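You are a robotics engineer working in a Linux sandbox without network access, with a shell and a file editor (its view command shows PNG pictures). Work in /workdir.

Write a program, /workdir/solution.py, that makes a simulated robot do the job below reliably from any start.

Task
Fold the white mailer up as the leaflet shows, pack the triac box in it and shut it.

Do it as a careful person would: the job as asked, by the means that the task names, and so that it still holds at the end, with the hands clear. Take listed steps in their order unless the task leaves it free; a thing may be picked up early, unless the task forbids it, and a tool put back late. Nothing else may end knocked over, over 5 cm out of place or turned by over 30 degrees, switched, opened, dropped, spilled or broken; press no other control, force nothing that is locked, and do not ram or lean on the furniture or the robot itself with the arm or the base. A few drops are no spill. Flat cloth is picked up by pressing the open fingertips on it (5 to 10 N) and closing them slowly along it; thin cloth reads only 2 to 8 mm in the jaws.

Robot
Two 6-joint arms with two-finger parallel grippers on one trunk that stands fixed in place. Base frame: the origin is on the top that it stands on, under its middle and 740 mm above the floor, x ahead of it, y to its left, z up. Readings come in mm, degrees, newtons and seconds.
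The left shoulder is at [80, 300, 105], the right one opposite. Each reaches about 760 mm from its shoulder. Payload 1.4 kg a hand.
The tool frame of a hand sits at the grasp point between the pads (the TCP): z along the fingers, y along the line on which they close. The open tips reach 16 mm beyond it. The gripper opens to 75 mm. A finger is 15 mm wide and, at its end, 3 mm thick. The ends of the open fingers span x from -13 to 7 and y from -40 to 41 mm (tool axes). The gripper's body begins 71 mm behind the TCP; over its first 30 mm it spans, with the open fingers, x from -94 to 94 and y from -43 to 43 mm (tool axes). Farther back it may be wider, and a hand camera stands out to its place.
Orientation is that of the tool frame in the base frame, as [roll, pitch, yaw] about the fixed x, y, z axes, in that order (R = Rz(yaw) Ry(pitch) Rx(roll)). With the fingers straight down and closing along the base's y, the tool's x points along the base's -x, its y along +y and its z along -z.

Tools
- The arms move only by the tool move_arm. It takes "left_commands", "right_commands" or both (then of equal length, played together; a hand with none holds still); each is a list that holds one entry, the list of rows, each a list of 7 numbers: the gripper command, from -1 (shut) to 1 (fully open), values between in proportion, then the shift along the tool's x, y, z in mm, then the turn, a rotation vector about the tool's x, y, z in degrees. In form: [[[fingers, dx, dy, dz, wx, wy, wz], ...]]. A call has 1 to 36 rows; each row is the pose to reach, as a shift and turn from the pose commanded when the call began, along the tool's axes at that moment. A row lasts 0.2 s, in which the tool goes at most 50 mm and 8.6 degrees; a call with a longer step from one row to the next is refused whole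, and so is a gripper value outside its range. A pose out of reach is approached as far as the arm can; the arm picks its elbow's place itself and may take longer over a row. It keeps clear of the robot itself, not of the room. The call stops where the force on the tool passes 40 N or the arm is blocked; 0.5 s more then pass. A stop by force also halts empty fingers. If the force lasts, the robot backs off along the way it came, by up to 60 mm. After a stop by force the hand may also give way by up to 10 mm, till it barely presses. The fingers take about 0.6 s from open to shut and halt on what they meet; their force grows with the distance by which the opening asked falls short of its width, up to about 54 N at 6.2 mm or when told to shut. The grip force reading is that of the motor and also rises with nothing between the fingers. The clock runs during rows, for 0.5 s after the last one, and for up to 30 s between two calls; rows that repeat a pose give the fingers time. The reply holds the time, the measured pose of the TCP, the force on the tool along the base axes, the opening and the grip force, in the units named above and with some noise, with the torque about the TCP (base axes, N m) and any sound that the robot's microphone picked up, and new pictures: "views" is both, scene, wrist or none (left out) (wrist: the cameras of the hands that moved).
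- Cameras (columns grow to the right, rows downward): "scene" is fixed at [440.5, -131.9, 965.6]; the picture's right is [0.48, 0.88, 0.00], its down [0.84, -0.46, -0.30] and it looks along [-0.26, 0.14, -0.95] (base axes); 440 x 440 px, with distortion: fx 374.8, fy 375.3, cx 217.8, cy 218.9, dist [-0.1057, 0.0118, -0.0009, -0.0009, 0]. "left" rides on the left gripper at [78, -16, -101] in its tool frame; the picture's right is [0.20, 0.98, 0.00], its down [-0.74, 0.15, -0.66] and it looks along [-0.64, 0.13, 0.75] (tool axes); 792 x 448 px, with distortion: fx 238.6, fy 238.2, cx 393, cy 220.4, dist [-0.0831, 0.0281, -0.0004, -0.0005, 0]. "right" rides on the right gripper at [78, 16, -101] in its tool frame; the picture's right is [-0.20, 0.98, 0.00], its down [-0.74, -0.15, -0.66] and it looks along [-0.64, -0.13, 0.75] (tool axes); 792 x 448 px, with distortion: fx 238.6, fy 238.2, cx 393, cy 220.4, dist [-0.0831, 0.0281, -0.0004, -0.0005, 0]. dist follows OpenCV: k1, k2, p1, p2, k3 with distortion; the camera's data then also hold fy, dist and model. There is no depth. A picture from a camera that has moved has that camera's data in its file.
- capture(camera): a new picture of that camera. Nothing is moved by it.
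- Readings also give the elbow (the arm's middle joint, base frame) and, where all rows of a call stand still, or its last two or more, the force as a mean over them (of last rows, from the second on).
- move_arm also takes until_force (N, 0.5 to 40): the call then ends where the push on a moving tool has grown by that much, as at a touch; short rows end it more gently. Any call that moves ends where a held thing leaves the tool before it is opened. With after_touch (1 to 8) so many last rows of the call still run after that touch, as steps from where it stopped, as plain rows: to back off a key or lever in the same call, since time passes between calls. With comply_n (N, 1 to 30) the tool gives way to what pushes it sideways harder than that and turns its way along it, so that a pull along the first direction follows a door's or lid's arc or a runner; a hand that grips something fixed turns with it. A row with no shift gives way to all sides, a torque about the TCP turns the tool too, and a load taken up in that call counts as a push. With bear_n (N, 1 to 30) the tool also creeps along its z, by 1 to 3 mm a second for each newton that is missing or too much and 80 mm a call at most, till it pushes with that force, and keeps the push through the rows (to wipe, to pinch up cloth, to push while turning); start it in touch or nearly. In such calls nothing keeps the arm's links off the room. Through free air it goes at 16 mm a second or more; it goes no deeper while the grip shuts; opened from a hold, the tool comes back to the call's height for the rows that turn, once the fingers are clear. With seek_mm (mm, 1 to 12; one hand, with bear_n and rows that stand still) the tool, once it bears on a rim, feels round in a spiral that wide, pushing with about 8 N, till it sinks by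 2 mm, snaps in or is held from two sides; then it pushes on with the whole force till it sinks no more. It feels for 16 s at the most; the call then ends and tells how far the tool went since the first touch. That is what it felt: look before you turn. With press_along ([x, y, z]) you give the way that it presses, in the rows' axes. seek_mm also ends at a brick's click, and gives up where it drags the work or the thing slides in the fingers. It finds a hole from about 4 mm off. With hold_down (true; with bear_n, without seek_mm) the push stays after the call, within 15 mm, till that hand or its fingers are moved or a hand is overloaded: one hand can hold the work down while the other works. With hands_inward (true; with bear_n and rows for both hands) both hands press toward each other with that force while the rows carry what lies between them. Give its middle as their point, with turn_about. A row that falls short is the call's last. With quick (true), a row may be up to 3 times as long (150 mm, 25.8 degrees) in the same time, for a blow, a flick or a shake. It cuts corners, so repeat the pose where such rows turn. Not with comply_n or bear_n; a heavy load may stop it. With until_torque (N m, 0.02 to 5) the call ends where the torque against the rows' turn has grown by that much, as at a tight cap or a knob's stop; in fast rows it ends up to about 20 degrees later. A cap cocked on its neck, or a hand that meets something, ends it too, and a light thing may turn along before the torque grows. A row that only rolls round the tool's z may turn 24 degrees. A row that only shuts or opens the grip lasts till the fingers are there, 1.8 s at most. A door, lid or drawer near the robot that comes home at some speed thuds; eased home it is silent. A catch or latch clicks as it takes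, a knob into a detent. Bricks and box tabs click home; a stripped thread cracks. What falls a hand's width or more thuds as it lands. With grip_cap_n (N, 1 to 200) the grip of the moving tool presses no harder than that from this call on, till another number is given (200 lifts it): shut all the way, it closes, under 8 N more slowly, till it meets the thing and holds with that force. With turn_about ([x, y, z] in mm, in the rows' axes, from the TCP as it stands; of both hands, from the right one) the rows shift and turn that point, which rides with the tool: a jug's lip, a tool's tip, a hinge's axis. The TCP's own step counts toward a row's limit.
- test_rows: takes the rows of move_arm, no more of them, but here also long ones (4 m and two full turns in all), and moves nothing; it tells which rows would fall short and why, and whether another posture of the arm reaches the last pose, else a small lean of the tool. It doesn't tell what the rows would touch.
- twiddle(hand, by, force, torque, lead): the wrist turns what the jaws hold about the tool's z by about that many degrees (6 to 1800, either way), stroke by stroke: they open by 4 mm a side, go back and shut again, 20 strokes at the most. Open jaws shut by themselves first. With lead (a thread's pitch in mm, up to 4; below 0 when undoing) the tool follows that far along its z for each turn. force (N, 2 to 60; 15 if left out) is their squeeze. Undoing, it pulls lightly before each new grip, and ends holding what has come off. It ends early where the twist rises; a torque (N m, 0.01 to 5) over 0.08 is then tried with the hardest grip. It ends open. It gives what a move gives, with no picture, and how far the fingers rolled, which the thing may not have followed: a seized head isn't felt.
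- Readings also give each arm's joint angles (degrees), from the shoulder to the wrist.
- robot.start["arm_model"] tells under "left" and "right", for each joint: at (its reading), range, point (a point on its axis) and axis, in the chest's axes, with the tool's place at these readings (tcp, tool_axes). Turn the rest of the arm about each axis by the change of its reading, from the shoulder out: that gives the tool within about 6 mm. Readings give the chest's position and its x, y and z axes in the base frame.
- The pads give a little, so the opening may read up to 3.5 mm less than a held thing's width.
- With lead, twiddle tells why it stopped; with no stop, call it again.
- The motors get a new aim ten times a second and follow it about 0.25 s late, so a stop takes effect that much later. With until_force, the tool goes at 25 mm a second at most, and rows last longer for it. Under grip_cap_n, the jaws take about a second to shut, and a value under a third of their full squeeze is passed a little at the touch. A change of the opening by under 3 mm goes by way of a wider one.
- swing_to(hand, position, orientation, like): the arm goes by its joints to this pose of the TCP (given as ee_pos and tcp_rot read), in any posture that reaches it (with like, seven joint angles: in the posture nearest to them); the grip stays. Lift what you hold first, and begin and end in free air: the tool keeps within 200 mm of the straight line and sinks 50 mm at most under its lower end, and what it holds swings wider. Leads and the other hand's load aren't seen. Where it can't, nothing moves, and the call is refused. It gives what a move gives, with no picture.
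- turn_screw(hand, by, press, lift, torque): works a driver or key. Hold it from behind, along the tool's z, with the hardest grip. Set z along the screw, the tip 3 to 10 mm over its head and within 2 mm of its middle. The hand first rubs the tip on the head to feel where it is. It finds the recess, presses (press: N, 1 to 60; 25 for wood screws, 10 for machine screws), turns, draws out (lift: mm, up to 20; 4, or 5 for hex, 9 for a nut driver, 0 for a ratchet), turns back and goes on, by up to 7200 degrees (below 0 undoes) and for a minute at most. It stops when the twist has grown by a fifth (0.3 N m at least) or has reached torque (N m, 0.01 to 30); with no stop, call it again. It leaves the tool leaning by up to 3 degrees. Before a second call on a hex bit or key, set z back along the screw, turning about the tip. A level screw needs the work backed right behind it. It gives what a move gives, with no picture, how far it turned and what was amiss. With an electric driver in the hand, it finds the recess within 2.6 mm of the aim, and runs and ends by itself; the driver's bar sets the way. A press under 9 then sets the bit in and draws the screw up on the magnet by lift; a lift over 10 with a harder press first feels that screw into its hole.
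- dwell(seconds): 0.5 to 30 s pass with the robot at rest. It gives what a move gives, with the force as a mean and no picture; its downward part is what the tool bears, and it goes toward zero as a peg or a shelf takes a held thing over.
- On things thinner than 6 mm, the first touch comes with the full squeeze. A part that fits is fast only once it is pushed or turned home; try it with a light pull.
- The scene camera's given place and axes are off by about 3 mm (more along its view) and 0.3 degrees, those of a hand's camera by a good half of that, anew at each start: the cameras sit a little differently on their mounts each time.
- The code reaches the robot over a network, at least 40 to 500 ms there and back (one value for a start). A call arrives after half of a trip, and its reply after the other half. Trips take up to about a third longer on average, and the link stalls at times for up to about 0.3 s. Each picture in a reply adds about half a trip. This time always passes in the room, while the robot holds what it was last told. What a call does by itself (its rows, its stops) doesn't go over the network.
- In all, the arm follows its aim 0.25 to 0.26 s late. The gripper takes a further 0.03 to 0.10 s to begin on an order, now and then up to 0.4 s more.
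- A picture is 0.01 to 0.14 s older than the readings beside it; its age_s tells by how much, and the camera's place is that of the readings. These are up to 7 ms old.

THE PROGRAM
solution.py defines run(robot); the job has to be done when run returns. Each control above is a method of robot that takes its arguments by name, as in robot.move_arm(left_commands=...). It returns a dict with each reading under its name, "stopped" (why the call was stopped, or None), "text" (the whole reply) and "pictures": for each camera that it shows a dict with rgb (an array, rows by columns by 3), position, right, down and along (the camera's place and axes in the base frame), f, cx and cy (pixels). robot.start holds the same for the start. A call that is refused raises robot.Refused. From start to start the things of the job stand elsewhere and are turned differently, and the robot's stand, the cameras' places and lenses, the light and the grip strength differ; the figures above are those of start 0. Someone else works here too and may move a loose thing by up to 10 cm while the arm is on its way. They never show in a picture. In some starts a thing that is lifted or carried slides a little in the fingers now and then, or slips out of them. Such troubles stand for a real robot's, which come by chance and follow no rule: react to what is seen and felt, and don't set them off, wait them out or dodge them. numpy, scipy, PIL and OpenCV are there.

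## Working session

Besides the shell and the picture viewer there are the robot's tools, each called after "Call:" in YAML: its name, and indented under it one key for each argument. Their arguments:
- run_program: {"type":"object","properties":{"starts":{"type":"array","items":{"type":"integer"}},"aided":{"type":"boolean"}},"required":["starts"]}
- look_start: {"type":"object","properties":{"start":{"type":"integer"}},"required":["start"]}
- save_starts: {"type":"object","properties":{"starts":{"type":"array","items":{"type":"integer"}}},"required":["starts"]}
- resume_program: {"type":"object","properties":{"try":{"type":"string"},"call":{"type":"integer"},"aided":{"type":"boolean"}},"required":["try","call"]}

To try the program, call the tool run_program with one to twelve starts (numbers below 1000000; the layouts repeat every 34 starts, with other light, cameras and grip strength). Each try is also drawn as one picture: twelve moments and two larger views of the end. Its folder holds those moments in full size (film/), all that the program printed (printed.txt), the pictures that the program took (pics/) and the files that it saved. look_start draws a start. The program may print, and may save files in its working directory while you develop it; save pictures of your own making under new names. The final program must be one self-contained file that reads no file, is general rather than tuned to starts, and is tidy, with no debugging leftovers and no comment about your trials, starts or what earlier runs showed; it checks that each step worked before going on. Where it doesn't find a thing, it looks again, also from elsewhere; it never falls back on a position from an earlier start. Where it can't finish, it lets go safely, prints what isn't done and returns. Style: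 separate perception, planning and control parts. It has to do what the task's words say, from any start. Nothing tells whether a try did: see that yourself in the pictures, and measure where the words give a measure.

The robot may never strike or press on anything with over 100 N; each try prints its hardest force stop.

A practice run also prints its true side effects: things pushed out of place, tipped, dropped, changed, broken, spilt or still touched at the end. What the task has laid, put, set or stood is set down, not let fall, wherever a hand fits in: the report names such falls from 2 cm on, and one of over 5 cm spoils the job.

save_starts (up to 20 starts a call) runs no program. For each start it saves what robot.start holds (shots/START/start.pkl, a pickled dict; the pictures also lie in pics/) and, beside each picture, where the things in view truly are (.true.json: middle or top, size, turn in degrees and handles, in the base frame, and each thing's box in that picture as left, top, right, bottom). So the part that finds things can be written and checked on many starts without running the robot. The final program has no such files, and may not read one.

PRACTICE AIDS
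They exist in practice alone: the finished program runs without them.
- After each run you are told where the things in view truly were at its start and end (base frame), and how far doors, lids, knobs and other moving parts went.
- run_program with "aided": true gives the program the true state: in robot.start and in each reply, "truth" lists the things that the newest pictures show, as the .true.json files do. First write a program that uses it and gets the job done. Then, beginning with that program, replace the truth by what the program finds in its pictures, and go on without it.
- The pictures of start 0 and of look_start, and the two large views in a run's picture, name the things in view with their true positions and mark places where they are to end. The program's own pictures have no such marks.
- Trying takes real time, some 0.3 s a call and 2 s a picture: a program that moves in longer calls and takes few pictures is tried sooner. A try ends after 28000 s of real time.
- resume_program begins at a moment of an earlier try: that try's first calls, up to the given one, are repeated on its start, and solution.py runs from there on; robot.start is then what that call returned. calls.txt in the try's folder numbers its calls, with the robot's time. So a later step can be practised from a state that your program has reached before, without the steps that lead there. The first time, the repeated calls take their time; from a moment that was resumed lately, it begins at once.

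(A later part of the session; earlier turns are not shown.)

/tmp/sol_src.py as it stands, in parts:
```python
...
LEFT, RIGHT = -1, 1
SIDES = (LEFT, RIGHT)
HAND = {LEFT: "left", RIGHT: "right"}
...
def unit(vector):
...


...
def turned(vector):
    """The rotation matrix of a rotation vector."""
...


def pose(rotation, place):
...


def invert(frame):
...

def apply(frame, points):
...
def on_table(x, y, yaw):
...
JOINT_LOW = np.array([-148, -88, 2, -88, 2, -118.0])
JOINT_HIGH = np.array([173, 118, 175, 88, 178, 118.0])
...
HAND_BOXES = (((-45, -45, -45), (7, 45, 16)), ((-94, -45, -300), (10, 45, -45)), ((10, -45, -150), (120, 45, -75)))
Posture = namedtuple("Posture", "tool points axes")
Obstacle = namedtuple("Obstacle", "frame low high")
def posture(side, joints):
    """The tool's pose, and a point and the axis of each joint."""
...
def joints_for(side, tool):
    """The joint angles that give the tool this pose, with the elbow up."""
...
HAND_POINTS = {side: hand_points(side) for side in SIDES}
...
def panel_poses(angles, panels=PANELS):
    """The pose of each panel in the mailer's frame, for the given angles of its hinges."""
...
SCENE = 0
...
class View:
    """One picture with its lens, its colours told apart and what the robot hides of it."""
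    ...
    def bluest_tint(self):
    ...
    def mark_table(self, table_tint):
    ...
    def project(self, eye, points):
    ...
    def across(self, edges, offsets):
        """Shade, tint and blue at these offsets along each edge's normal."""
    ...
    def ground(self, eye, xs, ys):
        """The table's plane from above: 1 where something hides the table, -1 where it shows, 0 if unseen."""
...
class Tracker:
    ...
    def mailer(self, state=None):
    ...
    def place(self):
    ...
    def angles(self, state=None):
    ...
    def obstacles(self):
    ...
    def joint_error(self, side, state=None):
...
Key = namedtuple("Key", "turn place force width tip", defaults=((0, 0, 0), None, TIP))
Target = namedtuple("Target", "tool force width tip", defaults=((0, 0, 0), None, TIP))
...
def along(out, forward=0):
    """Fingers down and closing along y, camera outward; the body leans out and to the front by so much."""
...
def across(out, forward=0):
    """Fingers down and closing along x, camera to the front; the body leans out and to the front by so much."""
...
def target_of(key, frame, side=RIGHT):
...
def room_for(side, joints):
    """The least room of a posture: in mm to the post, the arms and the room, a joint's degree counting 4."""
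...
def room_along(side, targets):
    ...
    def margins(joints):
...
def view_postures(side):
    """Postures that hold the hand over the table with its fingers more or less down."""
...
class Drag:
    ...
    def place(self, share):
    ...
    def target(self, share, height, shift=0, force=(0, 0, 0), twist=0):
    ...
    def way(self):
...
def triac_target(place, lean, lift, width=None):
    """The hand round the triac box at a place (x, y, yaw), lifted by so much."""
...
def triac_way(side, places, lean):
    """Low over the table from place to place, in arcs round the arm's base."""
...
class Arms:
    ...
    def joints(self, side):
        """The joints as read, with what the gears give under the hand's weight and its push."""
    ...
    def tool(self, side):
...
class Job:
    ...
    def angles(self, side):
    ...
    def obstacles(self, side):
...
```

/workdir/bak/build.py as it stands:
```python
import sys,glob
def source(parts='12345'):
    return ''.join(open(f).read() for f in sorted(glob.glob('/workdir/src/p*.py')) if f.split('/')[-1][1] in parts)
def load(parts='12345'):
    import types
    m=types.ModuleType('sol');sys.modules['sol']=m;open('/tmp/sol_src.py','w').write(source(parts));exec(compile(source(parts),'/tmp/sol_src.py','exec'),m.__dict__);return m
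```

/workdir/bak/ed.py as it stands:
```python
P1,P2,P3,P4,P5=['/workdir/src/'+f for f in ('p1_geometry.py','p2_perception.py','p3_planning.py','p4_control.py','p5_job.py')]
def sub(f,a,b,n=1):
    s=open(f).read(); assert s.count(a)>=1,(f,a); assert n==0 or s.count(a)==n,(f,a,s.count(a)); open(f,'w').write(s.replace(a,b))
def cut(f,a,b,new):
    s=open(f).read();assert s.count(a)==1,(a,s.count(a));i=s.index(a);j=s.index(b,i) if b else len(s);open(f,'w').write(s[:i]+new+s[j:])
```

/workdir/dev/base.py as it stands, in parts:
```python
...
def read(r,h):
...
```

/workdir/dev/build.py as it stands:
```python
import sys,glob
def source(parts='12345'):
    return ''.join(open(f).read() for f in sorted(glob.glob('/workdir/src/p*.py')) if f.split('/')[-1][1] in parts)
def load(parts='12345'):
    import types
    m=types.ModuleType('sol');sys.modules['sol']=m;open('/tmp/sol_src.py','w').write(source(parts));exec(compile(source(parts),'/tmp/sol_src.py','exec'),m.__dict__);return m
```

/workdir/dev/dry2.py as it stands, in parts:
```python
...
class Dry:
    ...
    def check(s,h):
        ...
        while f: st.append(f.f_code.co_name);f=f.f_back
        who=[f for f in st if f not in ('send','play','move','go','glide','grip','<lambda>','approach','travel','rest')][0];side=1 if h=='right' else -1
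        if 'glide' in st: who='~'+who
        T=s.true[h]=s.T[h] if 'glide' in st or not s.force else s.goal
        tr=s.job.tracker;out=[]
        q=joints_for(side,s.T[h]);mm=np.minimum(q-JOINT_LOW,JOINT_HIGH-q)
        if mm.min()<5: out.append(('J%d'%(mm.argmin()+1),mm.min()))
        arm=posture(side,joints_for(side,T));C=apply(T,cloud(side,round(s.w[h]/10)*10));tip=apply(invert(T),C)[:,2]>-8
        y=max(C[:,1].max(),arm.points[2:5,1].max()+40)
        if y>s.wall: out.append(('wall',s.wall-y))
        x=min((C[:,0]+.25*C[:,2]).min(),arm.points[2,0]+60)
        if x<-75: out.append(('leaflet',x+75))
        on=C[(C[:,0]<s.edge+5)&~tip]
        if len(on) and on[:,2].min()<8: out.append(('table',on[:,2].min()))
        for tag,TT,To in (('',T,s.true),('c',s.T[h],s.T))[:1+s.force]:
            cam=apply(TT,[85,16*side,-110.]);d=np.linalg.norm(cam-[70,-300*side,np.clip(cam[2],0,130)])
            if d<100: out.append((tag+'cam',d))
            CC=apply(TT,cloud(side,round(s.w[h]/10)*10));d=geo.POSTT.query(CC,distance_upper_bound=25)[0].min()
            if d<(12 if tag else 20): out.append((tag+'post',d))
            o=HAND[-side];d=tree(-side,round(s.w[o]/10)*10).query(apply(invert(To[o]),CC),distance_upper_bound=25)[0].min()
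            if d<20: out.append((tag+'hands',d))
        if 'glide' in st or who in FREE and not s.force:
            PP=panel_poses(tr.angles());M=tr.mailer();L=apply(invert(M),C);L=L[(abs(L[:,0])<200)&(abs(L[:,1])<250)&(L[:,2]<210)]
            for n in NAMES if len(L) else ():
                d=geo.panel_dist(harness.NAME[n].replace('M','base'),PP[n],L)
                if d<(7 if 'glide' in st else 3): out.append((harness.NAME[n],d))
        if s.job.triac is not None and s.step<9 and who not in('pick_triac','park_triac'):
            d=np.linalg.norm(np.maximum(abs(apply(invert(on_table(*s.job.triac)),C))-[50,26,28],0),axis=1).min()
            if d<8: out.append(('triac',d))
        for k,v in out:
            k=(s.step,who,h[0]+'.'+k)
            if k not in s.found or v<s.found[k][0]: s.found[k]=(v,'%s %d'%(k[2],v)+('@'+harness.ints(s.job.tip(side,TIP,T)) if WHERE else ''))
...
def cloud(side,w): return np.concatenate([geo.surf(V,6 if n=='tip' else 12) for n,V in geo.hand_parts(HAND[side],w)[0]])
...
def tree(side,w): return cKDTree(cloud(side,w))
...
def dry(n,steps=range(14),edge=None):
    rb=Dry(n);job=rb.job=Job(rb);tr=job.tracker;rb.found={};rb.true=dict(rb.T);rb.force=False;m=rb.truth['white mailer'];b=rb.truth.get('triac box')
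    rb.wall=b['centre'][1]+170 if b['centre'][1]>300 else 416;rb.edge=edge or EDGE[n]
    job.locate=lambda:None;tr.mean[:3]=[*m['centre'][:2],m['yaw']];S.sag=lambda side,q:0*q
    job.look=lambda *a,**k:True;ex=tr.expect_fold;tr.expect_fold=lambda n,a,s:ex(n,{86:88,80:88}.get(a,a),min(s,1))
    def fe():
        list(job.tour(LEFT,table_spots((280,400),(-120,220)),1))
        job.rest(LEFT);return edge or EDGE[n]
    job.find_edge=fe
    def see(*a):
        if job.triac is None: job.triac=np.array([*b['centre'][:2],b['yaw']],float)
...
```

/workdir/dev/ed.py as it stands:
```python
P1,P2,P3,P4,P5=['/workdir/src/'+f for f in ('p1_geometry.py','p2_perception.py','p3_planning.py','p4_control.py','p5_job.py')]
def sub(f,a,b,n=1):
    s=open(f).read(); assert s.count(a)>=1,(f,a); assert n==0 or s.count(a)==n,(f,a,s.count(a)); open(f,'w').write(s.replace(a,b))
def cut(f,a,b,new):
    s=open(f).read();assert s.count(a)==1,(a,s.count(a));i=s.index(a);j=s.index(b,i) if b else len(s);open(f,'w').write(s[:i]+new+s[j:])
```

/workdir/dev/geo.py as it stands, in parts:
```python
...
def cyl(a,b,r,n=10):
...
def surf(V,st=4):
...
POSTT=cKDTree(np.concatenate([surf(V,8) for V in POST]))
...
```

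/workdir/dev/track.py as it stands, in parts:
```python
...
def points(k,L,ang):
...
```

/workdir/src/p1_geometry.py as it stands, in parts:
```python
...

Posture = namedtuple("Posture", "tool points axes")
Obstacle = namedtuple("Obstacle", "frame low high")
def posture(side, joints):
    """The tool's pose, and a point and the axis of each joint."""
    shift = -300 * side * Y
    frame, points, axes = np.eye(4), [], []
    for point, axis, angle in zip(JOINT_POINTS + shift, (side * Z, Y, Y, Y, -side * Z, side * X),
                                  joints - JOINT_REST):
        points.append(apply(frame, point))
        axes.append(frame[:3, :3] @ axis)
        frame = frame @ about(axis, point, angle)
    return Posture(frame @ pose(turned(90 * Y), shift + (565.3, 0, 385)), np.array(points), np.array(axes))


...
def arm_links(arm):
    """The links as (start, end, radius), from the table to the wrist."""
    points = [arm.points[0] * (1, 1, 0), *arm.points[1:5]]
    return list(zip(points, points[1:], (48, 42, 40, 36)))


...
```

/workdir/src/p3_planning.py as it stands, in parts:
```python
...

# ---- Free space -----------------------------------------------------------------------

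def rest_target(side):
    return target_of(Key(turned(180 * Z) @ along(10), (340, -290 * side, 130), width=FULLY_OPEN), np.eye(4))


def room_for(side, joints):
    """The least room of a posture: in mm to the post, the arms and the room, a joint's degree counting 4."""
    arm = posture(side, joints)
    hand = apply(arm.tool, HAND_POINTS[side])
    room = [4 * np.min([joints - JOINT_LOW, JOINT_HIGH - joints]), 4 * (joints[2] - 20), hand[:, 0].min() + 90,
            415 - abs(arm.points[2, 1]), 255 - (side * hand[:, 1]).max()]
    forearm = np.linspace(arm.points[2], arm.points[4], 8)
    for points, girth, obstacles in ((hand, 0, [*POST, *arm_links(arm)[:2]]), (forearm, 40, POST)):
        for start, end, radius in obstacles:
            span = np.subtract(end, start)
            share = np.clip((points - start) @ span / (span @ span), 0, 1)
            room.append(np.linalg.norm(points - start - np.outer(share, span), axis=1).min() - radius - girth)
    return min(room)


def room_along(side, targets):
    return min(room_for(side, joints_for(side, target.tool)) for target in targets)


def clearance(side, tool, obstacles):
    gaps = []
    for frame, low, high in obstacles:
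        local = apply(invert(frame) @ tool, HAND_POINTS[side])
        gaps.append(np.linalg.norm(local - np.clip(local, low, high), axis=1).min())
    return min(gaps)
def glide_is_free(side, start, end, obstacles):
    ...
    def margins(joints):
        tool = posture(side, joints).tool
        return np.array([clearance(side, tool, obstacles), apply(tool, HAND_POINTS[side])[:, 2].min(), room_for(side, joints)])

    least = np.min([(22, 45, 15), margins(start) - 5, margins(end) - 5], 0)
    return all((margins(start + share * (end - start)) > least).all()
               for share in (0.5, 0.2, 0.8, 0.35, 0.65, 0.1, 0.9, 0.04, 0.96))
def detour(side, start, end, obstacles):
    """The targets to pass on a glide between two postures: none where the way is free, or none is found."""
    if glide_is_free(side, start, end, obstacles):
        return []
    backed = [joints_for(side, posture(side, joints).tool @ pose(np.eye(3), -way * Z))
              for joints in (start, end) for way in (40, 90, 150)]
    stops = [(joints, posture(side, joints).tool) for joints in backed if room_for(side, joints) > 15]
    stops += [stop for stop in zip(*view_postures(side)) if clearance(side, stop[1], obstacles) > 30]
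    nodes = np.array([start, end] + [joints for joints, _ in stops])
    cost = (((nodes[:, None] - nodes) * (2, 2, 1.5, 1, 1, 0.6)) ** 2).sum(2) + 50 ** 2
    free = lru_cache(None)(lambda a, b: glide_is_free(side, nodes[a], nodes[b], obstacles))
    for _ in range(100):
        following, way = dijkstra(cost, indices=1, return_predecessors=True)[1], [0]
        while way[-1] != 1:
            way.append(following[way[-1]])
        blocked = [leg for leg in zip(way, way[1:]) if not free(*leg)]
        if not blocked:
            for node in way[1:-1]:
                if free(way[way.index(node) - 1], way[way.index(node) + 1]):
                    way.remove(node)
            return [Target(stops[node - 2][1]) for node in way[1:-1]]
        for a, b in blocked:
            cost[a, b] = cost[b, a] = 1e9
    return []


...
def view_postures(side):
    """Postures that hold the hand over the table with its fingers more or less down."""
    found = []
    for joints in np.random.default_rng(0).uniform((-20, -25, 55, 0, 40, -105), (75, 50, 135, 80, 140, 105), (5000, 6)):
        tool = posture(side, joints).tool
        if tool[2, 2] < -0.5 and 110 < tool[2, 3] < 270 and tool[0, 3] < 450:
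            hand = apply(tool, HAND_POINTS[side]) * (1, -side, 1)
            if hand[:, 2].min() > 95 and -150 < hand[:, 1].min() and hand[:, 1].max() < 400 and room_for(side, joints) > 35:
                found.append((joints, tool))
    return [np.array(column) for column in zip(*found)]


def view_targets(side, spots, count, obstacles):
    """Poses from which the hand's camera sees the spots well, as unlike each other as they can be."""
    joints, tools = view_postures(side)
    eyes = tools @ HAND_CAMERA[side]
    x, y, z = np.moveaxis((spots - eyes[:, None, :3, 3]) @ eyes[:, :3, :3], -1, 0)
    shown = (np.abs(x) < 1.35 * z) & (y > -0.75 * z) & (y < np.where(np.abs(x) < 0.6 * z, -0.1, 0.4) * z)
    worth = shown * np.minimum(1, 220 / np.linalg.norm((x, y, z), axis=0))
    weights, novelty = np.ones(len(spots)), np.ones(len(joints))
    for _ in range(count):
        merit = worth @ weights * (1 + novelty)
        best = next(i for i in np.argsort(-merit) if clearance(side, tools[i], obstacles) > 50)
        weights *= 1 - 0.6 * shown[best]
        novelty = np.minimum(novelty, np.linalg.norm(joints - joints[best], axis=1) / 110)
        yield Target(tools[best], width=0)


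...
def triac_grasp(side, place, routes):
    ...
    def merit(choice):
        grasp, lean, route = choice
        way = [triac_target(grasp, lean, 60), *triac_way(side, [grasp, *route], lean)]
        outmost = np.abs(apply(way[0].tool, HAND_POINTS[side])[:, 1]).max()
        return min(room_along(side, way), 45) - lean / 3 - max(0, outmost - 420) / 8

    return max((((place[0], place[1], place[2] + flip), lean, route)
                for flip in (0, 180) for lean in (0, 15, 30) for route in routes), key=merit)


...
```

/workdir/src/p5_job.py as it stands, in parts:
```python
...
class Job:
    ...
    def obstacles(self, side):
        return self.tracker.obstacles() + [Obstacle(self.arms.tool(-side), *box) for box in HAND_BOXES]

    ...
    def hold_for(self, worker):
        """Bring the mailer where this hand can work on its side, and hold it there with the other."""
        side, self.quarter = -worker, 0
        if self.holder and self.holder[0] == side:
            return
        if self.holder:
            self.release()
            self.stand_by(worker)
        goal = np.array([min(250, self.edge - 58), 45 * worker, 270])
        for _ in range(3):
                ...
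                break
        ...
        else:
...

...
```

View /workdir/runs/050_start9/views/307.png

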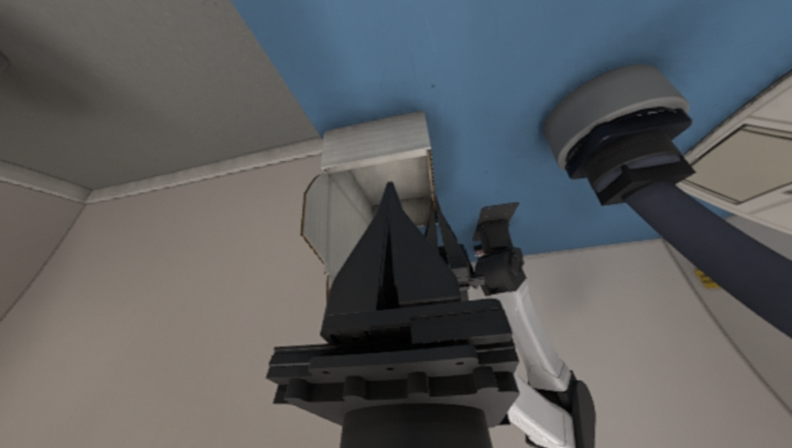

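View /workdir/runs/050_start9/film/09_924s.png

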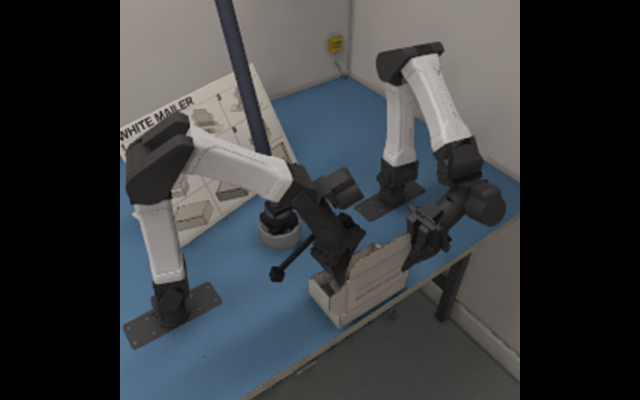

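```bash
cd /workdir && cat > /tmp/a.py <<'E'
import sys; sys.path.insert(0,'/workdir/dev')
from dry2 import *
ims=[]
for n in (0,9):
    st=pickle.load(open(f'shots/{n}/start.pkl','rb'));p=st['pictures']['scene'];v=View(SCENE,p)
    im=cv2.resize(np.clip((p['rgb']/255.)**.6*255,0,255).astype(np.uint8)[:,:,::-1],None,fx=4,fy=4,interpolation=cv2.INTER_CUBIC)
    for side in SIDES:
        q=joints_for(side,base.read(st,HAND[side]));a=posture(side,q);ax=-side*a.axes[4]
        for L in (35,95):
            ring=np.array([a.points[4]+L*ax+32*turned(ax*t)@a.axes[3] for t in range(0,360,15)])
            px=(v.project(v.told_pose,ring)+.5)*4
            cv2.polylines(im,[px.astype(np.int32)],True,(0,255,0),1)
        c=((v.project(v.told_pose,a.points[4][None])[0]+.5)*4).astype(int);cv2.circle(im,tuple(c),3,(0,0,255),-1)
        im2=cv2.copyMakeBorder(im,250,250,250,250,cv2.BORDER_CONSTANT);ims.append(im2[c[1]+30:c[1]+480,c[0]+30:c[0]+480].copy())
cv2.imwrite('v/o.png',np.vstack([np.hstack(ims[:2]),np.hstack(ims[2:])]))
E
python /tmp/a.py
```

```text
Traceback (most recent call last):
  File "/tmp/a.py", line 15, in <module>
    cv2.imwrite('v/o.png',np.vstack([np.hstack(ims[:2]),np.hstack(ims[2:])]))
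                                                        ~~~~~~~~~^^^^^^^^^
ValueError: all the input array dimensions except for the concatenation axis must match exactly, but along dimension 0, the array at index 0 has size 450 and the array at index 1 has size 412
```

View /workdir/v/o.png

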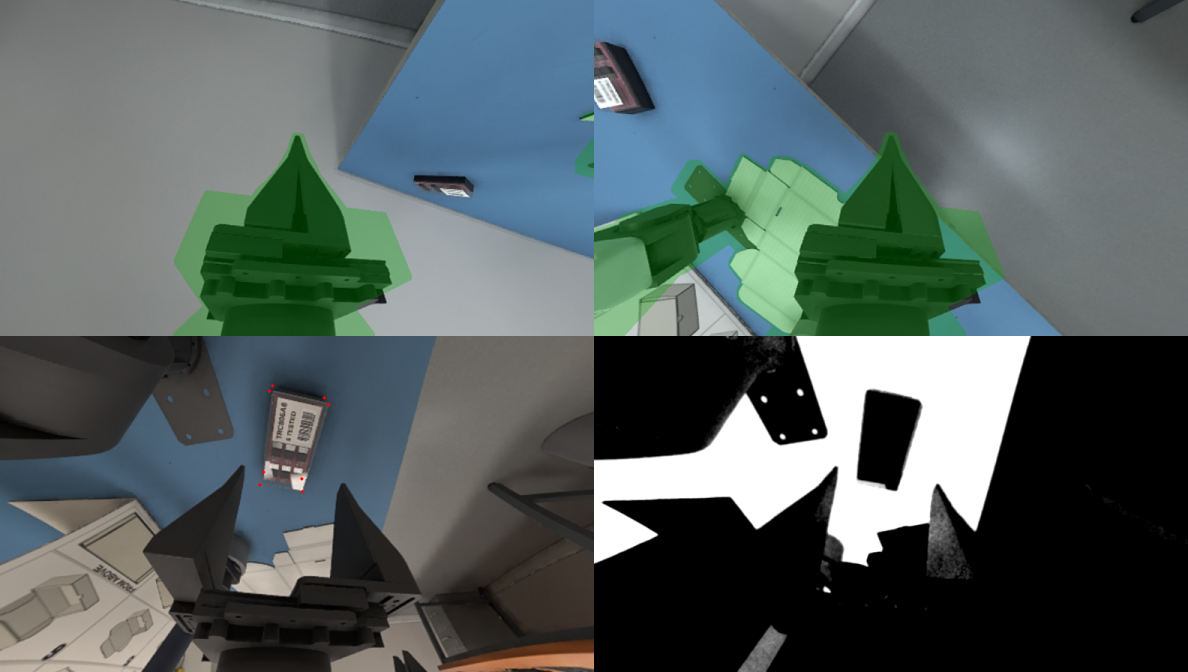

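```bash
cd /workdir && sed -i 's/im2=cv2.copyMakeBorder(im,250,250,250,250,cv2.BORDER_CONSTANT);ims.append(im2\[c\[1\]+30:c\[1\]+480,c\[0\]+30:c\[0\]+480\].copy())/ims.append(cv2.getRectSubPix(im,(450,450),(float(c[0]),float(c[1]))))/' /tmp/a.py && python /tmp/a.py
```

```text
(no output)
```

View /workdir/v/o.png

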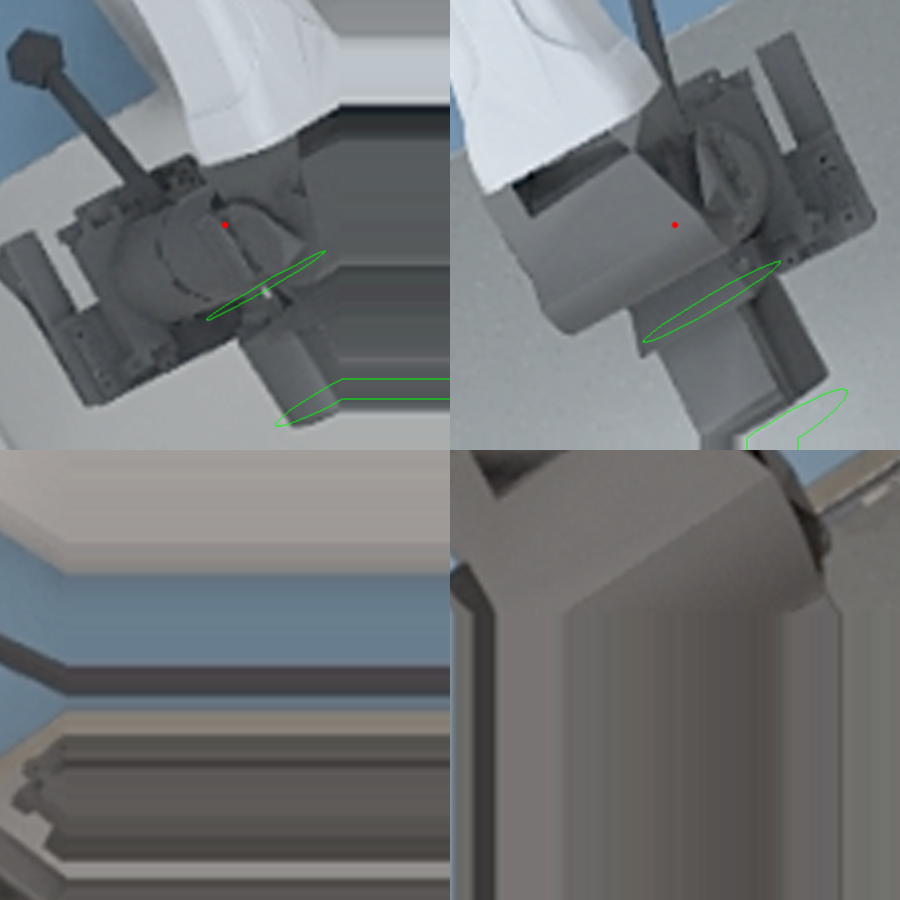

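```bash
cd /workdir && cat > dev/t_lean.py <<'E'
import sys; sys.path.insert(0,'/workdir/dev')
from dry2 import *
import glob
def left_edge(run):
    ops=pickle.load(open(run+'/ops.pkl','rb'));out=[]
    for o in ops:
        if o[0]!='view' or o[1][0]!=LEFT: continue
        p=dict(o[1][1]);p['rgb']=cv2.imread(run+'/views/%03d.png'%o[2])[:,:,::-1];v=View(LEFT,p);v.mark_table(v.bluest_tint())
        ys=np.arange(380,760,2);g=v.ground(v.told_pose,np.arange(-200,280,2),ys)
        b=8;s=np.cumsum(g,0)/b;votes=np.clip(np.minimum(-(s[b:-b]-s[:-2*b]),s[2*b:]-s[b:-b]),0,1).sum(1)
        out.append((votes.max(),ys[b+votes.argmax()]))
    return sorted(out)[::-1][:5]
for run in sorted(glob.glob('runs/050_*')):
    print(run,[(int(a),int(b)) for a,b in left_edge(run)])
    T=open(run+'/replies.txt').read().split('\n#')
    best=0
    for t in T:
        m=re.search(r'left_elbow: \[(.*)\]',t)
        if not m: continue
        e=eval(m[1]);q=eval(re.search(r'left_joint angles: (\[.*\])',t)[1])
        if 'left forearm leant' in t and e[1]>330: print('   ',t.split()[:2],e,np.round(q[:4]),re.search(r'up to \d+',t)[0])
        elif e[1]>best: best=e[1];bq=(t.split()[:2],e,np.round(q[:4]))
    print('   free',bq)
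E
python dev/t_lean.py
```

```text
runs/050_start13 [(64, 434), (60, 442), (60, 432), (20, 436), (1, 438)]
    ['172', '5'] (-6.5, 379.1, 339.3) [ 50. -28.   0. 121.] up to 22
    ['175', '5'] (-5.3, 381.3, 336.7) [ 51. -28.   0. 113.] up to 40
   free (['173', '5'], (-6.5, 379.1, 339.3), array([ 50., -28.,   0., 121.]))
runs/050_start22 [(56, 436), (54, 434), (50, 434), (41, 430), (32, 436)]
    ['193', '5'] (14.1, 385.3, 340.6) [ 62. -26.   0. 122.] up to 12
    ['196', '5'] (19.9, 384.1, 343.1) [ 64. -26.   0. 116.] up to 39
   free (['194', '5'], (14.1, 385.3, 340.6), array([ 62., -26.,   0., 122.]))
runs/050_start27 [(59, 482), (46, 444), (21, 416), (19, 416), (0, 418)]
   free (['379', '12'], (8.9, 378.4, 343.2), array([ 56., -26.,   0., 148.]))
runs/050_start33 [(93, 512), (86, 514), (74, 526), (0, 396), (0, 396)]
   free (['149', '5'], (-7.2, 376.2, 340.5), array([ 48., -27.,   0., 148.]))
runs/050_start37 [(48, 438), (28, 448), (17, 590), (5, 398), (5, 400)]
   free (['170', '5'], (-8.7, 375.0, 341.7), array([ 48., -27.,   0., 148.]))
runs/050_start4 [(63, 426), (24, 424), (18, 432), (0, 396), (0, 396)]
    ['218', '7'] (-17.0, 376.7, 333.6) [ 45. -30.   0. 140.] up to 13
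    ['220', '7'] (-9.9, 369.4, 341.3) [ 45. -26.   0. 150.] up to 9
    ['287', '9'] (-16.6, 381.1, 333.0) [ 44. -30.   0. 140.] up to 10
    ['288', '9'] (-31.6, 341.2, 338.3) [ 25. -27.   0. 123.] up to 10
   free (['153', '5'], (-10.5, 386.1, 334.6), array([ 50., -29.,   0., 149.]))
runs/050_start6 [(128, 702), (119, 702), (118, 702), (66, 660), (12, 624)]
   free (['298', '9'], (81.6, 388.3, 358.7), array([-76.,  16.,   0., 109.]))
runs/050_start9 [(140, 648), (125, 616), (119, 624), (64, 626), (6, 442)]
   free (['426', '12'], (-16.9, 428.0, 309.3), array([ 59., -39.,   0., 145.]))
```

```bash
cd /workdir && python - <<'E'
import sys; sys.path.insert(0,'/workdir/dev')
from ed import *
# geometry: wrist motor
sub(P1,'Posture = namedtuple("Posture", "tool points axes")','Posture = namedtuple("Posture", "tool points axes motor")')
sub(P1,'''    """The tool's pose, and a point and the axis of each joint."""''','''    """The tool's pose, a point and the axis of each joint, and the far end of the wrist's motor."""''')
sub(P1,'''    return Posture(frame @ pose(turned(90 * Y), shift + (565.3, 0, 385)), np.array(points), np.array(axes))''',
'''    tool = frame @ pose(turned(90 * Y), shift + (565.3, 0, 385))
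    return Posture(tool, np.array(points), np.array(axes), points[4] - 100 * side * axes[4])''')
sub(P1,'''    """The links as (start, end, radius), from the table to the wrist."""
    points = [arm.points[0] * (1, 1, 0), *arm.points[1:5]]
    return list(zip(points, points[1:], (48, 42, 40, 36)))
''','''    """The links as (start, end, radius), from the table to the wrist's motor."""
    points = [arm.points[0] * (1, 1, 0), *arm.points[1:5], arm.motor]
    return list(zip(points, points[1:], (48, 42, 40, 36, 32)))


def outer_points(side, arm):
    """Points all over the hand and the wrist."""
    rings = 32 * np.array([arm.axes[3], np.cross(arm.axes[3], arm.axes[4])])
    wrist = np.linspace(arm.points[4], arm.motor, 3)[1:, None] + np.r_[rings, -rings]
    return np.r_[apply(arm.tool, HAND_POINTS[side]), wrist.reshape(-1, 3)]
''')
sub(P3,'''def room_for(side, joints):
    """The least room of a posture: in mm to the post, the arms and the room, a joint's degree counting 4."""
    arm = posture(side, joints)
    hand = apply(arm.tool, HAND_POINTS[side])
    room = [4 * np.min([joints - JOINT_LOW, JOINT_HIGH - joints]), 4 * (joints[2] - 20), hand[:, 0].min() + 90,
            415 - abs(arm.points[2, 1]), 255 - (side * hand[:, 1]).max()]
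''','''def room_for(side, joints, sideways=SIDEWAYS):
    """The least room of a posture: in mm to the post, the arms and the room, a joint's degree counting 4."""
    arm = posture(side, joints)
    hand = outer_points(side, arm)
    room = [4 * np.min([joints - JOINT_LOW, JOINT_HIGH - joints]), 4 * (joints[2] - 20), hand[:, 0].min() + 90,
            sideways - abs(arm.points[2, 1]) - 50, sideways - np.abs(hand[:, 1]).max(), 230 - (side * hand[:, 1]).max()]
''')
sub(P3,'''def room_along(side, targets):
    return min(room_for(side, joints_for(side, target.tool)) for target in targets)


def clearance(side, tool, obstacles):
    gaps = []
    for frame, low, high in obstacles:
        local = apply(invert(frame) @ tool, HAND_POINTS[side])
''','''def room_along(side, targets, sideways=SIDEWAYS):
    return min(room_for(side, joints_for(side, target.tool), sideways) for target in targets)


def arm_obstacles(side, joints):
    arm = posture(side, joints)
    wrist = pose(np.c_[arm.axes[3], np.cross(arm.axes[4], arm.axes[3]), arm.axes[4]], (arm.points[4] + arm.motor) / 2)
    return [Obstacle(arm.tool, *box) for box in HAND_BOXES] + [Obstacle(wrist, (-32, -32, -50), (32, 32, 50))]


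def clearance(side, joints, obstacles):
    points, gaps = outer_points(side, posture(side, joints)), []
    for frame, low, high in obstacles:
        local = apply(invert(frame), points)
''')
sub(P3,'''        tool = posture(side, joints).tool
        return np.array([clearance(side, tool, obstacles), apply(tool, HAND_POINTS[side])[:, 2].min(), room_for(side, joints)])

    least = np.min([(22, 45, 15), margins(start) - 5, margins(end) - 5], 0)
''','''        height = outer_points(side, posture(side, joints))[:, 2].min()
        return np.array([clearance(side, joints, obstacles), height, room_for(side, joints, np.inf), room_for(side, joints)])

    least = np.min([(22, 45, 15, 15), margins(start) - 5, margins(end) - 5], 0)
''')
sub(P3,'''    stops = [(joints, posture(side, joints).tool) for joints in backed if room_for(side, joints) > 15]
    stops += [stop for stop in zip(*view_postures(side)) if clearance(side, stop[1], obstacles) > 30]
    nodes = np.array([start, end] + [joints for joints, _ in stops])
''','''    stops = [joints for joints in backed if room_for(side, joints) > 15]
    stops += [joints for joints in view_postures(side)[0] if clearance(side, joints, obstacles) > 30]
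    nodes = np.array([start, end] + stops)
''')
sub(P3,"return [Target(stops[node - 2][1]) for node in way[1:-1]]","return [Target(posture(side, nodes[node]).tool) for node in way[1:-1]]")
sub(P3,"if clearance(side, tools[i], obstacles) > 50)","if clearance(side, joints[i], obstacles) > 50)")
sub(P3,'''            hand = apply(tool, HAND_POINTS[side]) * (1, -side, 1)
            if hand[:, 2].min() > 95 and -150 < hand[:, 1].min() and hand[:, 1].max() < 400 and room_for(side, joints) > 35:''',
'''            hand = outer_points(side, posture(side, joints))
            if hand[:, 2].min() > 95 and (side * hand[:, 1]).max() < 160 and room_for(side, joints) > 35:''')
sub(P3,'''# ---- Free space -----------------------------------------------------------------------

''','''# ---- Free space -----------------------------------------------------------------------

SIDEWAYS = 435    # the arms keep this near the robot's middle, except to fetch a thing
ROUND_THINGS = 165  # the room that is left round a thing


''')
sub(P3,'''        way = [triac_target(grasp, lean, 60), *triac_way(side, [grasp, *route], lean)]
        outmost = np.abs(apply(way[0].tool, HAND_POINTS[side])[:, 1]).max()
        return min(room_along(side, way), 45) - lean / 3 - max(0, outmost - 420) / 8

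    return max((((place[0], place[1], place[2] + flip), lean, route)
                for flip in (0, 180) for lean in (0, 15, 30) for route in routes), key=merit)
''','''        way = [triac_target(grasp, lean, 75), *triac_way(side, [grasp, *route], lean)]
        return min(room_along(side, way, max(SIDEWAYS, abs(place[1]) + ROUND_THINGS)), 45) - lean / 3

    return max((((place[0], place[1], place[2] + flip), lean, route)
                for flip in (0, 180) for lean in (0, 8, 15, 30) for route in routes), key=merit)
''')
sub(P5,"return self.tracker.obstacles() + [Obstacle(self.arms.tool(-side), *box) for box in HAND_BOXES]",
"return self.tracker.obstacles() + arm_obstacles(-side, self.arms.joints(-side) + self.tracker.joint_error(-side))")
D='/workdir/dev/dry2.py'
sub(D,"y=max(C[:,1].max(),arm.points[2:5,1].max()+40)","y=max(C[:,1].max(),arm.points[3:5,1].max()+40,arm.points[2,1]+np.interp(joints_for(side,s.T[h])[2],(121,149),(55,45)),motor(arm)[:,1].max())")
sub(D,"            if d<20: out.append((tag+'hands',d))","""            if d<20: out.append((tag+'hands',d))
            A,B=posture(side,joints_for(side,TT)),posture(-side,joints_for(-side,To[o]));MA,MB=motor(A),motor(B)
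            d=min(tree(-side,round(s.w[o]/10)*10).query(apply(invert(To[o]),MA),distance_upper_bound=35)[0].min(),cKDTree(MB).query(np.r_[CC,MA],distance_upper_bound=35)[0].min())
            if d<25: out.append((tag+'motor',d))
            d=geo.POSTT.query(MA,distance_upper_bound=25)[0].min()
            if d<20: out.append((tag+'mpost',d))
            if MA[:,2].min()<20: out.append(('mtable',MA[:,2].min()))""")
sub(D,"FREE=(","""MOT=geo.surf(geo.cyl([0,0,0],[0,0,100],31),10)
def motor(a):
    z=unit(a.motor-a.points[4]);return MOT@np.array([a.axes[3],np.cross(z,a.axes[3]),z])+a.points[4]
FREE=(""")
sub(D,"rb.wall=b['centre'][1]+170 if b['centre'][1]>300 else 416","rb.wall=max(b['centre'][1]+165,426)-10")
sub(D,"PP=panel_poses(tr.angles());M=tr.mailer();L=apply(invert(M),C);","PP=panel_poses(tr.angles());M=tr.mailer();L=apply(invert(M),np.r_[C,motor(arm)]);")
E
export OMP_NUM_THREADS=1; (W=1 python dev/dry2.py "[4]" > /tmp/d1 2>&1 & W=1 python dev/dry2.py "[13]" > /tmp/d2 2>&1; wait); cat /tmp/d1 /tmp/d2
```

```text
4 calls 638 rows 5263 1 park_triac l.cam 82@-492,-106,8; 4 push_wall_ l.cmotor 7@24,70,29; 4 push_wall_ l.hands 13@24,70,29; 4 crease_wal l.hands 11@20,70,25; 4 crease_wal l.cmotor 10@22,70,28; 5 move_holde r.ccam 92@40,-52,26; 5 ~fold_ear l.wall -10@146,-78,38; 5 ~fold_ear l.cam 97@146,-78,38; 5 fold_ear l.wall -16@106,14,70; 5 fold_ear l.cam 99@143,-78,31; 5 ~stand_by l.wall -11@108,13,73; 6 move_holde r.ccam 92@40,-52,26; 6 raise_side l.wall -4@83,-7,59; 6 roll_side_ l.wall -11@75,-7,45; 6 roll_side_ l.motor 12@82,-7,21; 6 roll_side_ l.cmotor 15@82,-7,21; 7 move_holde r.ccam 97@40,-52,26; 7 carry l.wall 0@40,-53,34; 7 release l.wall -11@45,-53,76; 7 ~take l.wall -10@40,-53,76; 7 take l.wall -9@40,-53,67; 7 move_holde l.ccam 92@40,-53,26; 7 ~fold_ear r.cam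 96@142,-75,49; 7 fold_ear r.cam 99@143,-78,31; 8 move_holde l.wall -4@40,-53,38; 8 move_holde l.ccam 92@40,-53,26; 8 roll_side_ r.motor 12@82,-7,21; 8 roll_side_ r.cmotor 15@80,-7,24; 9 move_holde l.ccam 97@40,-53,26; 9 release l.wall -11@45,-53,76; 9 ~stand_by l.wall -5@60,-43,82; 9 pick_triac l.cam 82@305,-7,9; 9 pack l.cam 83@300,-8,18; 9 pack l.T -1@170,-22,18; 11 steady l.wall -7@83,-23,102; 11 unsteady l.wall -4@64,-24,96; 12 steady l.wall -10@25,-8,42; 12 steady l.ccam 86@25,-8,33; 12 bend_flap r.hands 11@45,65,142; 12 unsteady l.wall -9@25,-8,38; 12 unsteady l.ccam 97@25,-8,38
13 calls 691 rows 5951 1 park_triac l.cam 82@-476,153,8; 4 push_wall_ l.cmotor 2@24,70,29; 4 push_wall_ l.hands 13@24,70,29; 4 crease_wal l.hands 11@20,70,25; 4 crease_wal l.cmotor 9@26,70,27; 5 ~fold_ear l.wall 0@146,-78,38; 5 fold_ear l.wall -5@106,14,70; 5 ~stand_by l.wall -1@108,13,73; 6 roll_side_ l.motor 15@82,-7,21; 6 roll_side_ l.cmotor 19@82,-7,21; 7 release l.wall 0@45,-52,76; 8 roll_side_ r.motor 15@82,-7,21; 8 roll_side_ r.cmotor 19@82,-7,21; 9 release l.wall 0@45,-52,76; 9 pick_triac l.cam 82@305,-20,9; 9 pack l.cam 83@305,-20,18; 9 pack l.T 0@170,-22,18; 12 steady l.wall -1@25,-8,42; 12 steady l.ccam 95@25,-8,33; 12 bend_flap r.hands 11@45,65,142; 12 unsteady l.wall 0@32,-14,55; 13 ~press_sid l.cam 91@119,-27,92
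```

```bash
cd /workdir && python - <<'E'
import sys; sys.path.insert(0,'/workdir/dev')
from ed import *
sub(P5,"goal = np.array([min(250, self.edge - 58), 45 * worker, 270])","goal = np.array([min(255, self.edge - 53), 45 * worker - 16, 270])")
E
export OMP_NUM_THREADS=1; (W=1 python dev/dry2.py "[4]" "range(4,14)" > /tmp/d1 2>&1 & W=1 python dev/dry2.py "[13]" "range(4,14)" > /tmp/d2 2>&1; wait); cat /tmp/d1 /tmp/d2
```

```text
4 calls 661 rows 5803 4 push_wall_ l.cmotor 7@24,70,29; 4 push_wall_ l.hands 13@24,70,29; 4 crease_wal l.hands 11@20,70,25; 4 crease_wal l.cmotor 10@22,70,28; 5 move_holde r.ccam 91@40,-52,26; 5 fold_ear l.wall -3@106,14,70; 6 move_holde r.ccam 91@40,-52,26; 6 roll_side_ l.motor 12@82,-7,21; 6 roll_side_ l.cmotor 21@82,-7,21; 6 roll_side_ l.cpost 7@85,-7,18; 7 move_holde r.ccam 95@40,-52,26; 7 release l.wall -4@45,-52,76; 7 ~take l.wall -2@40,-52,76; 7 take l.wall -1@40,-53,67; 7 ~fold_ear r.cam 88@137,-73,59; 7 fold_ear r.cam 93@143,-78,31; 8 roll_side_ r.motor 14@82,-7,21; 8 roll_side_ r.cmotor 14@82,-7,21; 9 release l.wall -4@45,-52,76; 9 ~stand_by l.wall 0@60,-43,82; 9 pick_triac l.cam 82@321,-12,9; 9 pack l.cam 83@321,-12,18; 9 pack l.T -1@170,-22,18; 12 steady l.ccam 98@25,-8,33; 12 bend_flap r.hands 11@45,65,142; 13 ~press_sid l.cam 91@125,-27,96
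13 calls 686 rows 5659 4 push_wall_ l.cmotor 2@24,70,29; 4 push_wall_ l.hands 13@24,70,29; 4 crease_wal l.hands 11@20,70,25; 4 crease_wal l.cmotor 9@26,70,27; 6 roll_side_ l.motor 14@82,-7,21; 7 ~fold_ear r.cam 97@137,-74,58; 8 roll_side_ r.motor 18@82,-7,21; 8 roll_side_ r.cmotor 17@82,-7,21; 9 pick_triac l.cam 82@321,-25,9; 9 pack l.cam 83@321,-25,18; 9 pack l.T 0@170,-22,18; 12 bend_flap r.hands 11@45,65,142
```

```bash
cd /workdir && cat > /tmp/a.py <<'E'
import sys; sys.path.insert(0,'/workdir/dev')
from key import *
def gap(x,y,lean,fw,rock,gx=40,yaw=0):
    M=on_table(x,y,270);W=target_of(Key(turned(yaw*Z)@across(-rock,fw),(82,-7,21)),M,LEFT).tool;H=target_of(Key(along(lean),(gx,-52.5,26)),M,RIGHT).tool
    A,B=posture(LEFT,joints_for(LEFT,W)),posture(RIGHT,joints_for(RIGHT,H));MA,MB=motor(A),motor(B);CA,CB=apply(W,cloud(LEFT,20)),apply(H,cloud(RIGHT,0))
    d,i=cKDTree(CB).query(MA);k=d.argmin()
    return 'mot-hand %d@%s mot-mot %d hand-hand %d hand-mot %d camz %d'%(d.min(),apply(invert(H),CB[i[k]]).round(),cKDTree(MB).query(MA)[0].min(),cKDTree(CB).query(CA)[0].min(),cKDTree(MB).query(CA)[0].min(),apply(W,(85,-16,-110))[2])
for a in [(40,36,8),(40,36,11),(40,36,14),(45,36,11),(35,36,11),(30,36,11),(40,42,11),(40,30,11),(40,24,11),(40,36,11,46)]: print(a,gap(245,-50,*a))
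E
python /tmp/a.py; for d in runs/048_* runs/050_*; do python - $d <<'E'
import sys,re
L=open(sys.argv[1]+'/out.txt').read().split('\n');out=[];n=0;on=False
for l in L:
    if 'roll_side' in l:
        m=re.match(r'\s+roll_side#\d+ . (-?\d+),(-?\d+),(-?\d+) e(-?\d+)',l);n+=1
    elif 'heard: click' in l and n: out.append(n-6)
    elif re.match(r'\d+ ',l):
        if n: out.append('/%d '%(n-6))
        n=0
print(sys.argv[1],*out)
E
done
```

```text
(40, 36, 8) mot-hand 13@[-94.   0. -80.] mot-mot 24 hand-hand 34 hand-mot 95 camz 70
(40, 36, 11) mot-hand 7@[-94.   0. -80.] mot-mot 17 hand-hand 29 hand-mot 89 camz 68
(40, 36, 14) mot-hand 2@[-94.   0. -80.] mot-mot 11 hand-hand 24 hand-mot 82 camz 67
(45, 36, 11) mot-hand 6@[-94.   0. -80.] mot-mot 33 hand-hand 38 hand-mot 104 camz 68
(35, 36, 11) mot-hand 2@[ -73.   15. -114.] mot-mot 3 hand-hand 19 hand-mot 73 camz 68
(30, 36, 11) mot-hand 2@[ -71.  -16. -115.] mot-mot 1 hand-hand 9 hand-mot 58 camz 68
(40, 42, 11) mot-hand 2@[-94.  11. -80.] mot-mot 31 hand-hand 26 hand-mot 95 camz 54
(40, 30, 11) mot-hand 11@[-94. -22. -80.] mot-mot 6 hand-hand 33 hand-mot 75 camz 83
(40, 24, 11) mot-hand 13@[-94. -43. -80.] mot-mot 1 hand-hand 36 hand-mot 63 camz 97
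(40, 36, 11, 46) mot-hand 8@[-94.   0. -80.] mot-mot 24 hand-hand 35 hand-mot 95 camz 68
runs/048_start12 9 /12  9 /12 
runs/048_start17 7 /10  6 /12 
runs/048_start37
runs/048_start4 3 /6  3 /6 
runs/048_start6 9 /12  9 /12 
runs/048_start9 3 /6  9 /12 
runs/050_start13 9 /12  9 /12 
runs/050_start22 6 /12  9 /12 
runs/050_start27 6 /12  9 /12 
runs/050_start33 7 /10  9 /12 
runs/050_start37 4 /6  3 /6 
runs/050_start4 7 /10  3 /6 
runs/050_start6 9 /12  9 /12 
runs/050_start9 3 /6  3 /6 
```

```bash
cd /workdir && ./o 50 start9 - 10,11,12,13 | tail -62 | cut -c1-170; cat dev/rp.py
```

```text
08:32
== 050_start9
0#0  @154,21,85 t0
1#20  edge 293.0
2#40  @245,35,-178 t0
3#49  L1 lw2 B88 lbe-13 rbe-13 @244,41,-178 t0
4#90  F88 lfe-14 rfe-14
5#146  @240,-45,-90 t0 F89 lfe93 lbe88 L3 B88 lw1
6#191  B86 ro2 @238,-50,-91 t5 F90 L1 lbe90 lfe89 lo90 !#217 heard: click lt83 li97
7#224  @235,43,-91 t0 rfe91 rbe87 B92 L1 rw1
8#276  rbe89 @234,45,-90 t1 ro89 rfe89 !#302 heard: click rt81 ri100
9#314  !#322 stopped in row 16 (left hand): the arm was blocked; the commande
Setback at 'pack the triac box': stopped in row 16 (left hand): the arm was blocked; the commanded pose is now the measured one
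 @237,45,-92 t0 F87 B90 L-1
10#351 
 #354 L ok 113/72/0 d4 e-1,4,0 lbe-10 | rw0
 #356 R ok 103/72/0 d1 e-2,3,0 lbe-9 rbe-7
 #361 L ok 74/60/0 d3 e-2,2,0 lbe-9 rbe-7
 #374 L ok 113/73/0 d0 e-3,3,0 lbe-10 rbe-7
 #376 L ok 180/65/0 d2 e-2,2,0 lbe-10 rbe-7
 #378 L ok 170/79/4 d3 e0,2,1 lbe-11 rbe-7
11#378 
 #380 R ok 100/70/0 d0 e0,1,0 lbe-11 rbe-10
 #384 L ok 111/75/0 d2 e0,1,0 lbe-11 rbe-10
 #389 R ok 81/64/0 d5 e-1,2,0 lbe-11
 #402 R ok 83/70/0 d3 e-2,2,0 lbe-11 rbe-10
 #404 R NO 123/51/10 e-2,2,0 lbe-11 rbe-10
 #404 R? NO 115/49/10 e-2,2,0 lbe-11 rbe-10
 #406 R ok 106/55/7 d2 e-2,2,0 lbe-11 rbe-9
 #408 R NO 103/49/10 e-2,2,0 lbe-11 rbe-9
 #408 R? NO 102/49/10 e-2,2,0 lbe-11 rbe-9
 #410 R NO 143/65/16 e-2,2,0 B+8 lbe-11 rbe-9
 #410 R? NO 144/66/15 e-2,2,0 B+8 lbe-11 rbe-9
12#410 
 #414 R ok 79/72/0 d1 e-2,2,0 lbe-11 rbe-9
 #416 L ok 78/58/0 d1 e-1,2,0 lbe-10 rbe-9
 #421 R NO 38/40/20 e-1,2,0 B+8 lbe-10
 #421 R? NO 0/0/0 e-1,2,0 B+8 lbe-10
Setback at 'bend the tuck flap': the flap is not in the hand
 #434 L ok 153/91/1 d4 e4,2,0 lbe-10 rbe-10
 #438 R ok 178/71/0 d5 e0,2,0 lbe-11 rbe-9
 #442 R ok 82/56/0 d1 e0,2,0 lbe-11 rbe-9
 #444 L ok 109/73/0 d2 e-1,2,0 lbe-14 rbe-9
 #449 R ok 85/69/0 d2 e-1,2,0 lbe-14
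 #458 L ok 111/71/0 d0 e-1,3,0 lbe-15 rbe-10
 #461 R ok 115/61/0 d1 e-1,3,0 lbe-14 rbe-14
13#461 
 #463 R ok 77/55/0 d2 e-1,3,0 lbe-14 rbe-14
 #465 L ok 119/73/0 d0 e-1,3,0 lbe-15 rbe-14
 #468 L ok 264/84/3 d1 e-1,3,0 lbe-15 rbe-14
 #474 R ok 67/65/0 d2 e-1,3,0 lbe-15
 #496 R ok 66/63/0 d4 e-3,4,-1 lbe-14 rbe-13
The mailer is folded, packed and shut.
end #498 07:38 err -1,-6,8,-3,10,9 -5,0,4,2,-14,9
"""Replay of a run's tracker log with the current source."""
import sys,glob,pickle,os; sys.path.insert(0,'/workdir/dev')
import build; S=build.load(); from sol import *
import harness
from harness import ints,NAME
def folder(run,suffix=''): return sorted(glob.glob('/workdir/runs/%03d_*%s'%(run,suffix)))[0]
def overlay(tr,view,state=None,wanted=None,col=(255,0,0),img=None):
    img=view.picture['rgb'].copy() if img is None else img
    e=tr.outline(view,tr.mean if state is None else state,np.ones(len(NAMES),bool) if wanted is None else wanted)
    for p in e.pixels: cv2.circle(img,tuple(int(x*16) for x in p),14,col,-1,cv2.LINE_AA,4)
    return img
def tint_hidden(view,img):
    img=img.copy();img[view.hidden>0]=(img[view.hidden>0]*0.7+np.array([0,50,0])).astype(np.uint8);return img
def save(imgs,name='/workdir/v/o.png',cols=2,scale=1):
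    h=max(i.shape[0] for i in imgs);w=max(i.shape[1] for i in imgs);rows=-(-len(imgs)//cols);cols=min(cols,len(imgs))
    out=np.zeros((rows*h,cols*w,3),np.uint8)
    for k,i in enumerate(imgs):
        if i.ndim==2: i=np.dstack([np.clip(i*255,0,255).astype(np.uint8)]*3)
        out[k//cols*h:k//cols*h+i.shape[0],k%cols*w:k%cols*w+i.shape[1]]=i
    if scale!=1: out=cv2.resize(out,None,fx=scale,fy=scale,interpolation=cv2.INTER_AREA if scale<1 else cv2.INTER_CUBIC)
    cv2.imwrite(name,out[:,:,::-1])
def replay(d,log=True,until=1e9):
    """yields (kind,n,tracker,view,truth,extra) before each update/triac op and ('done',...) after updates"""
    tr=Tracker();seen={}
    for op in pickle.load(open(d+'/ops.pkl','rb')):
        k=op[0]
        if k=='state': tr.__dict__.update(pickle.loads(op[1]))
        elif k=='view':
            a,n,t,step=op[1:]
            if n>until: return
            view=tr.view(a[0],{**a[1],'rgb':cv2.imread(d+'/views/%03d.png'%n)[:,:,::-1]},*a[2:])
        elif k=='update':
            yield 'update',n,tr,view,t,op[1]
            tr.fit=(0,0,0);r=tr.update(view,search=op[1]);fit=tr.fit
            s=' %s #%d %s%s %s%s %d/%d/%d'%(step,n,'SRL'[view.camera],'?'*op[1],'ok' if r else 'NO','' if r==op[2] else '!',fit[0],100*fit[1],100*fit[2])
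            if 'place' in t['fresh']: e=tr.place()-t['place'];e[2]=wrapped(e[2]);s+=' e'+ints(e)
            s+=''.join(' %s%+d'%(NAME[m],round(v-t[m]))+'?'*int(tr.spreads()[m]>10) for m,v in tr.angles().items() if m in t['fresh'] and abs(v-t[m])>4)
            if log: print(s)
            yield 'done',n,tr,view,t,r
        elif k=='triac': pend=op;  # view follows
        else: getattr(tr,k)(*op[1],**op[2])
        if k=='view' and 'pend' in dir() and pend: yield 'triac',n,tr,view,t,pend[1:];pend=None
if __name__=='__main__':
    want=eval(sys.argv[3]) if len(sys.argv)>3 else [];imgs=[];pre={}
    for kind,n,tr,view,t,x in replay(folder(int(sys.argv[1]),sys.argv[2] if len(sys.argv)>2 else ''),log=not want or len(sys.argv)>4,until=max(want) if want else 1e9):
        if n in want and kind=='update' and n not in pre: pre[n]=overlay(tr,view,col=(255,255,0),img=tint_hidden(view,view.picture['rgb']))
        if n in want and kind=='done': pre[n]=overlay(tr,view,img=pre[n]) if x else pre[n]
    if pre: save(list(pre.values()))
```

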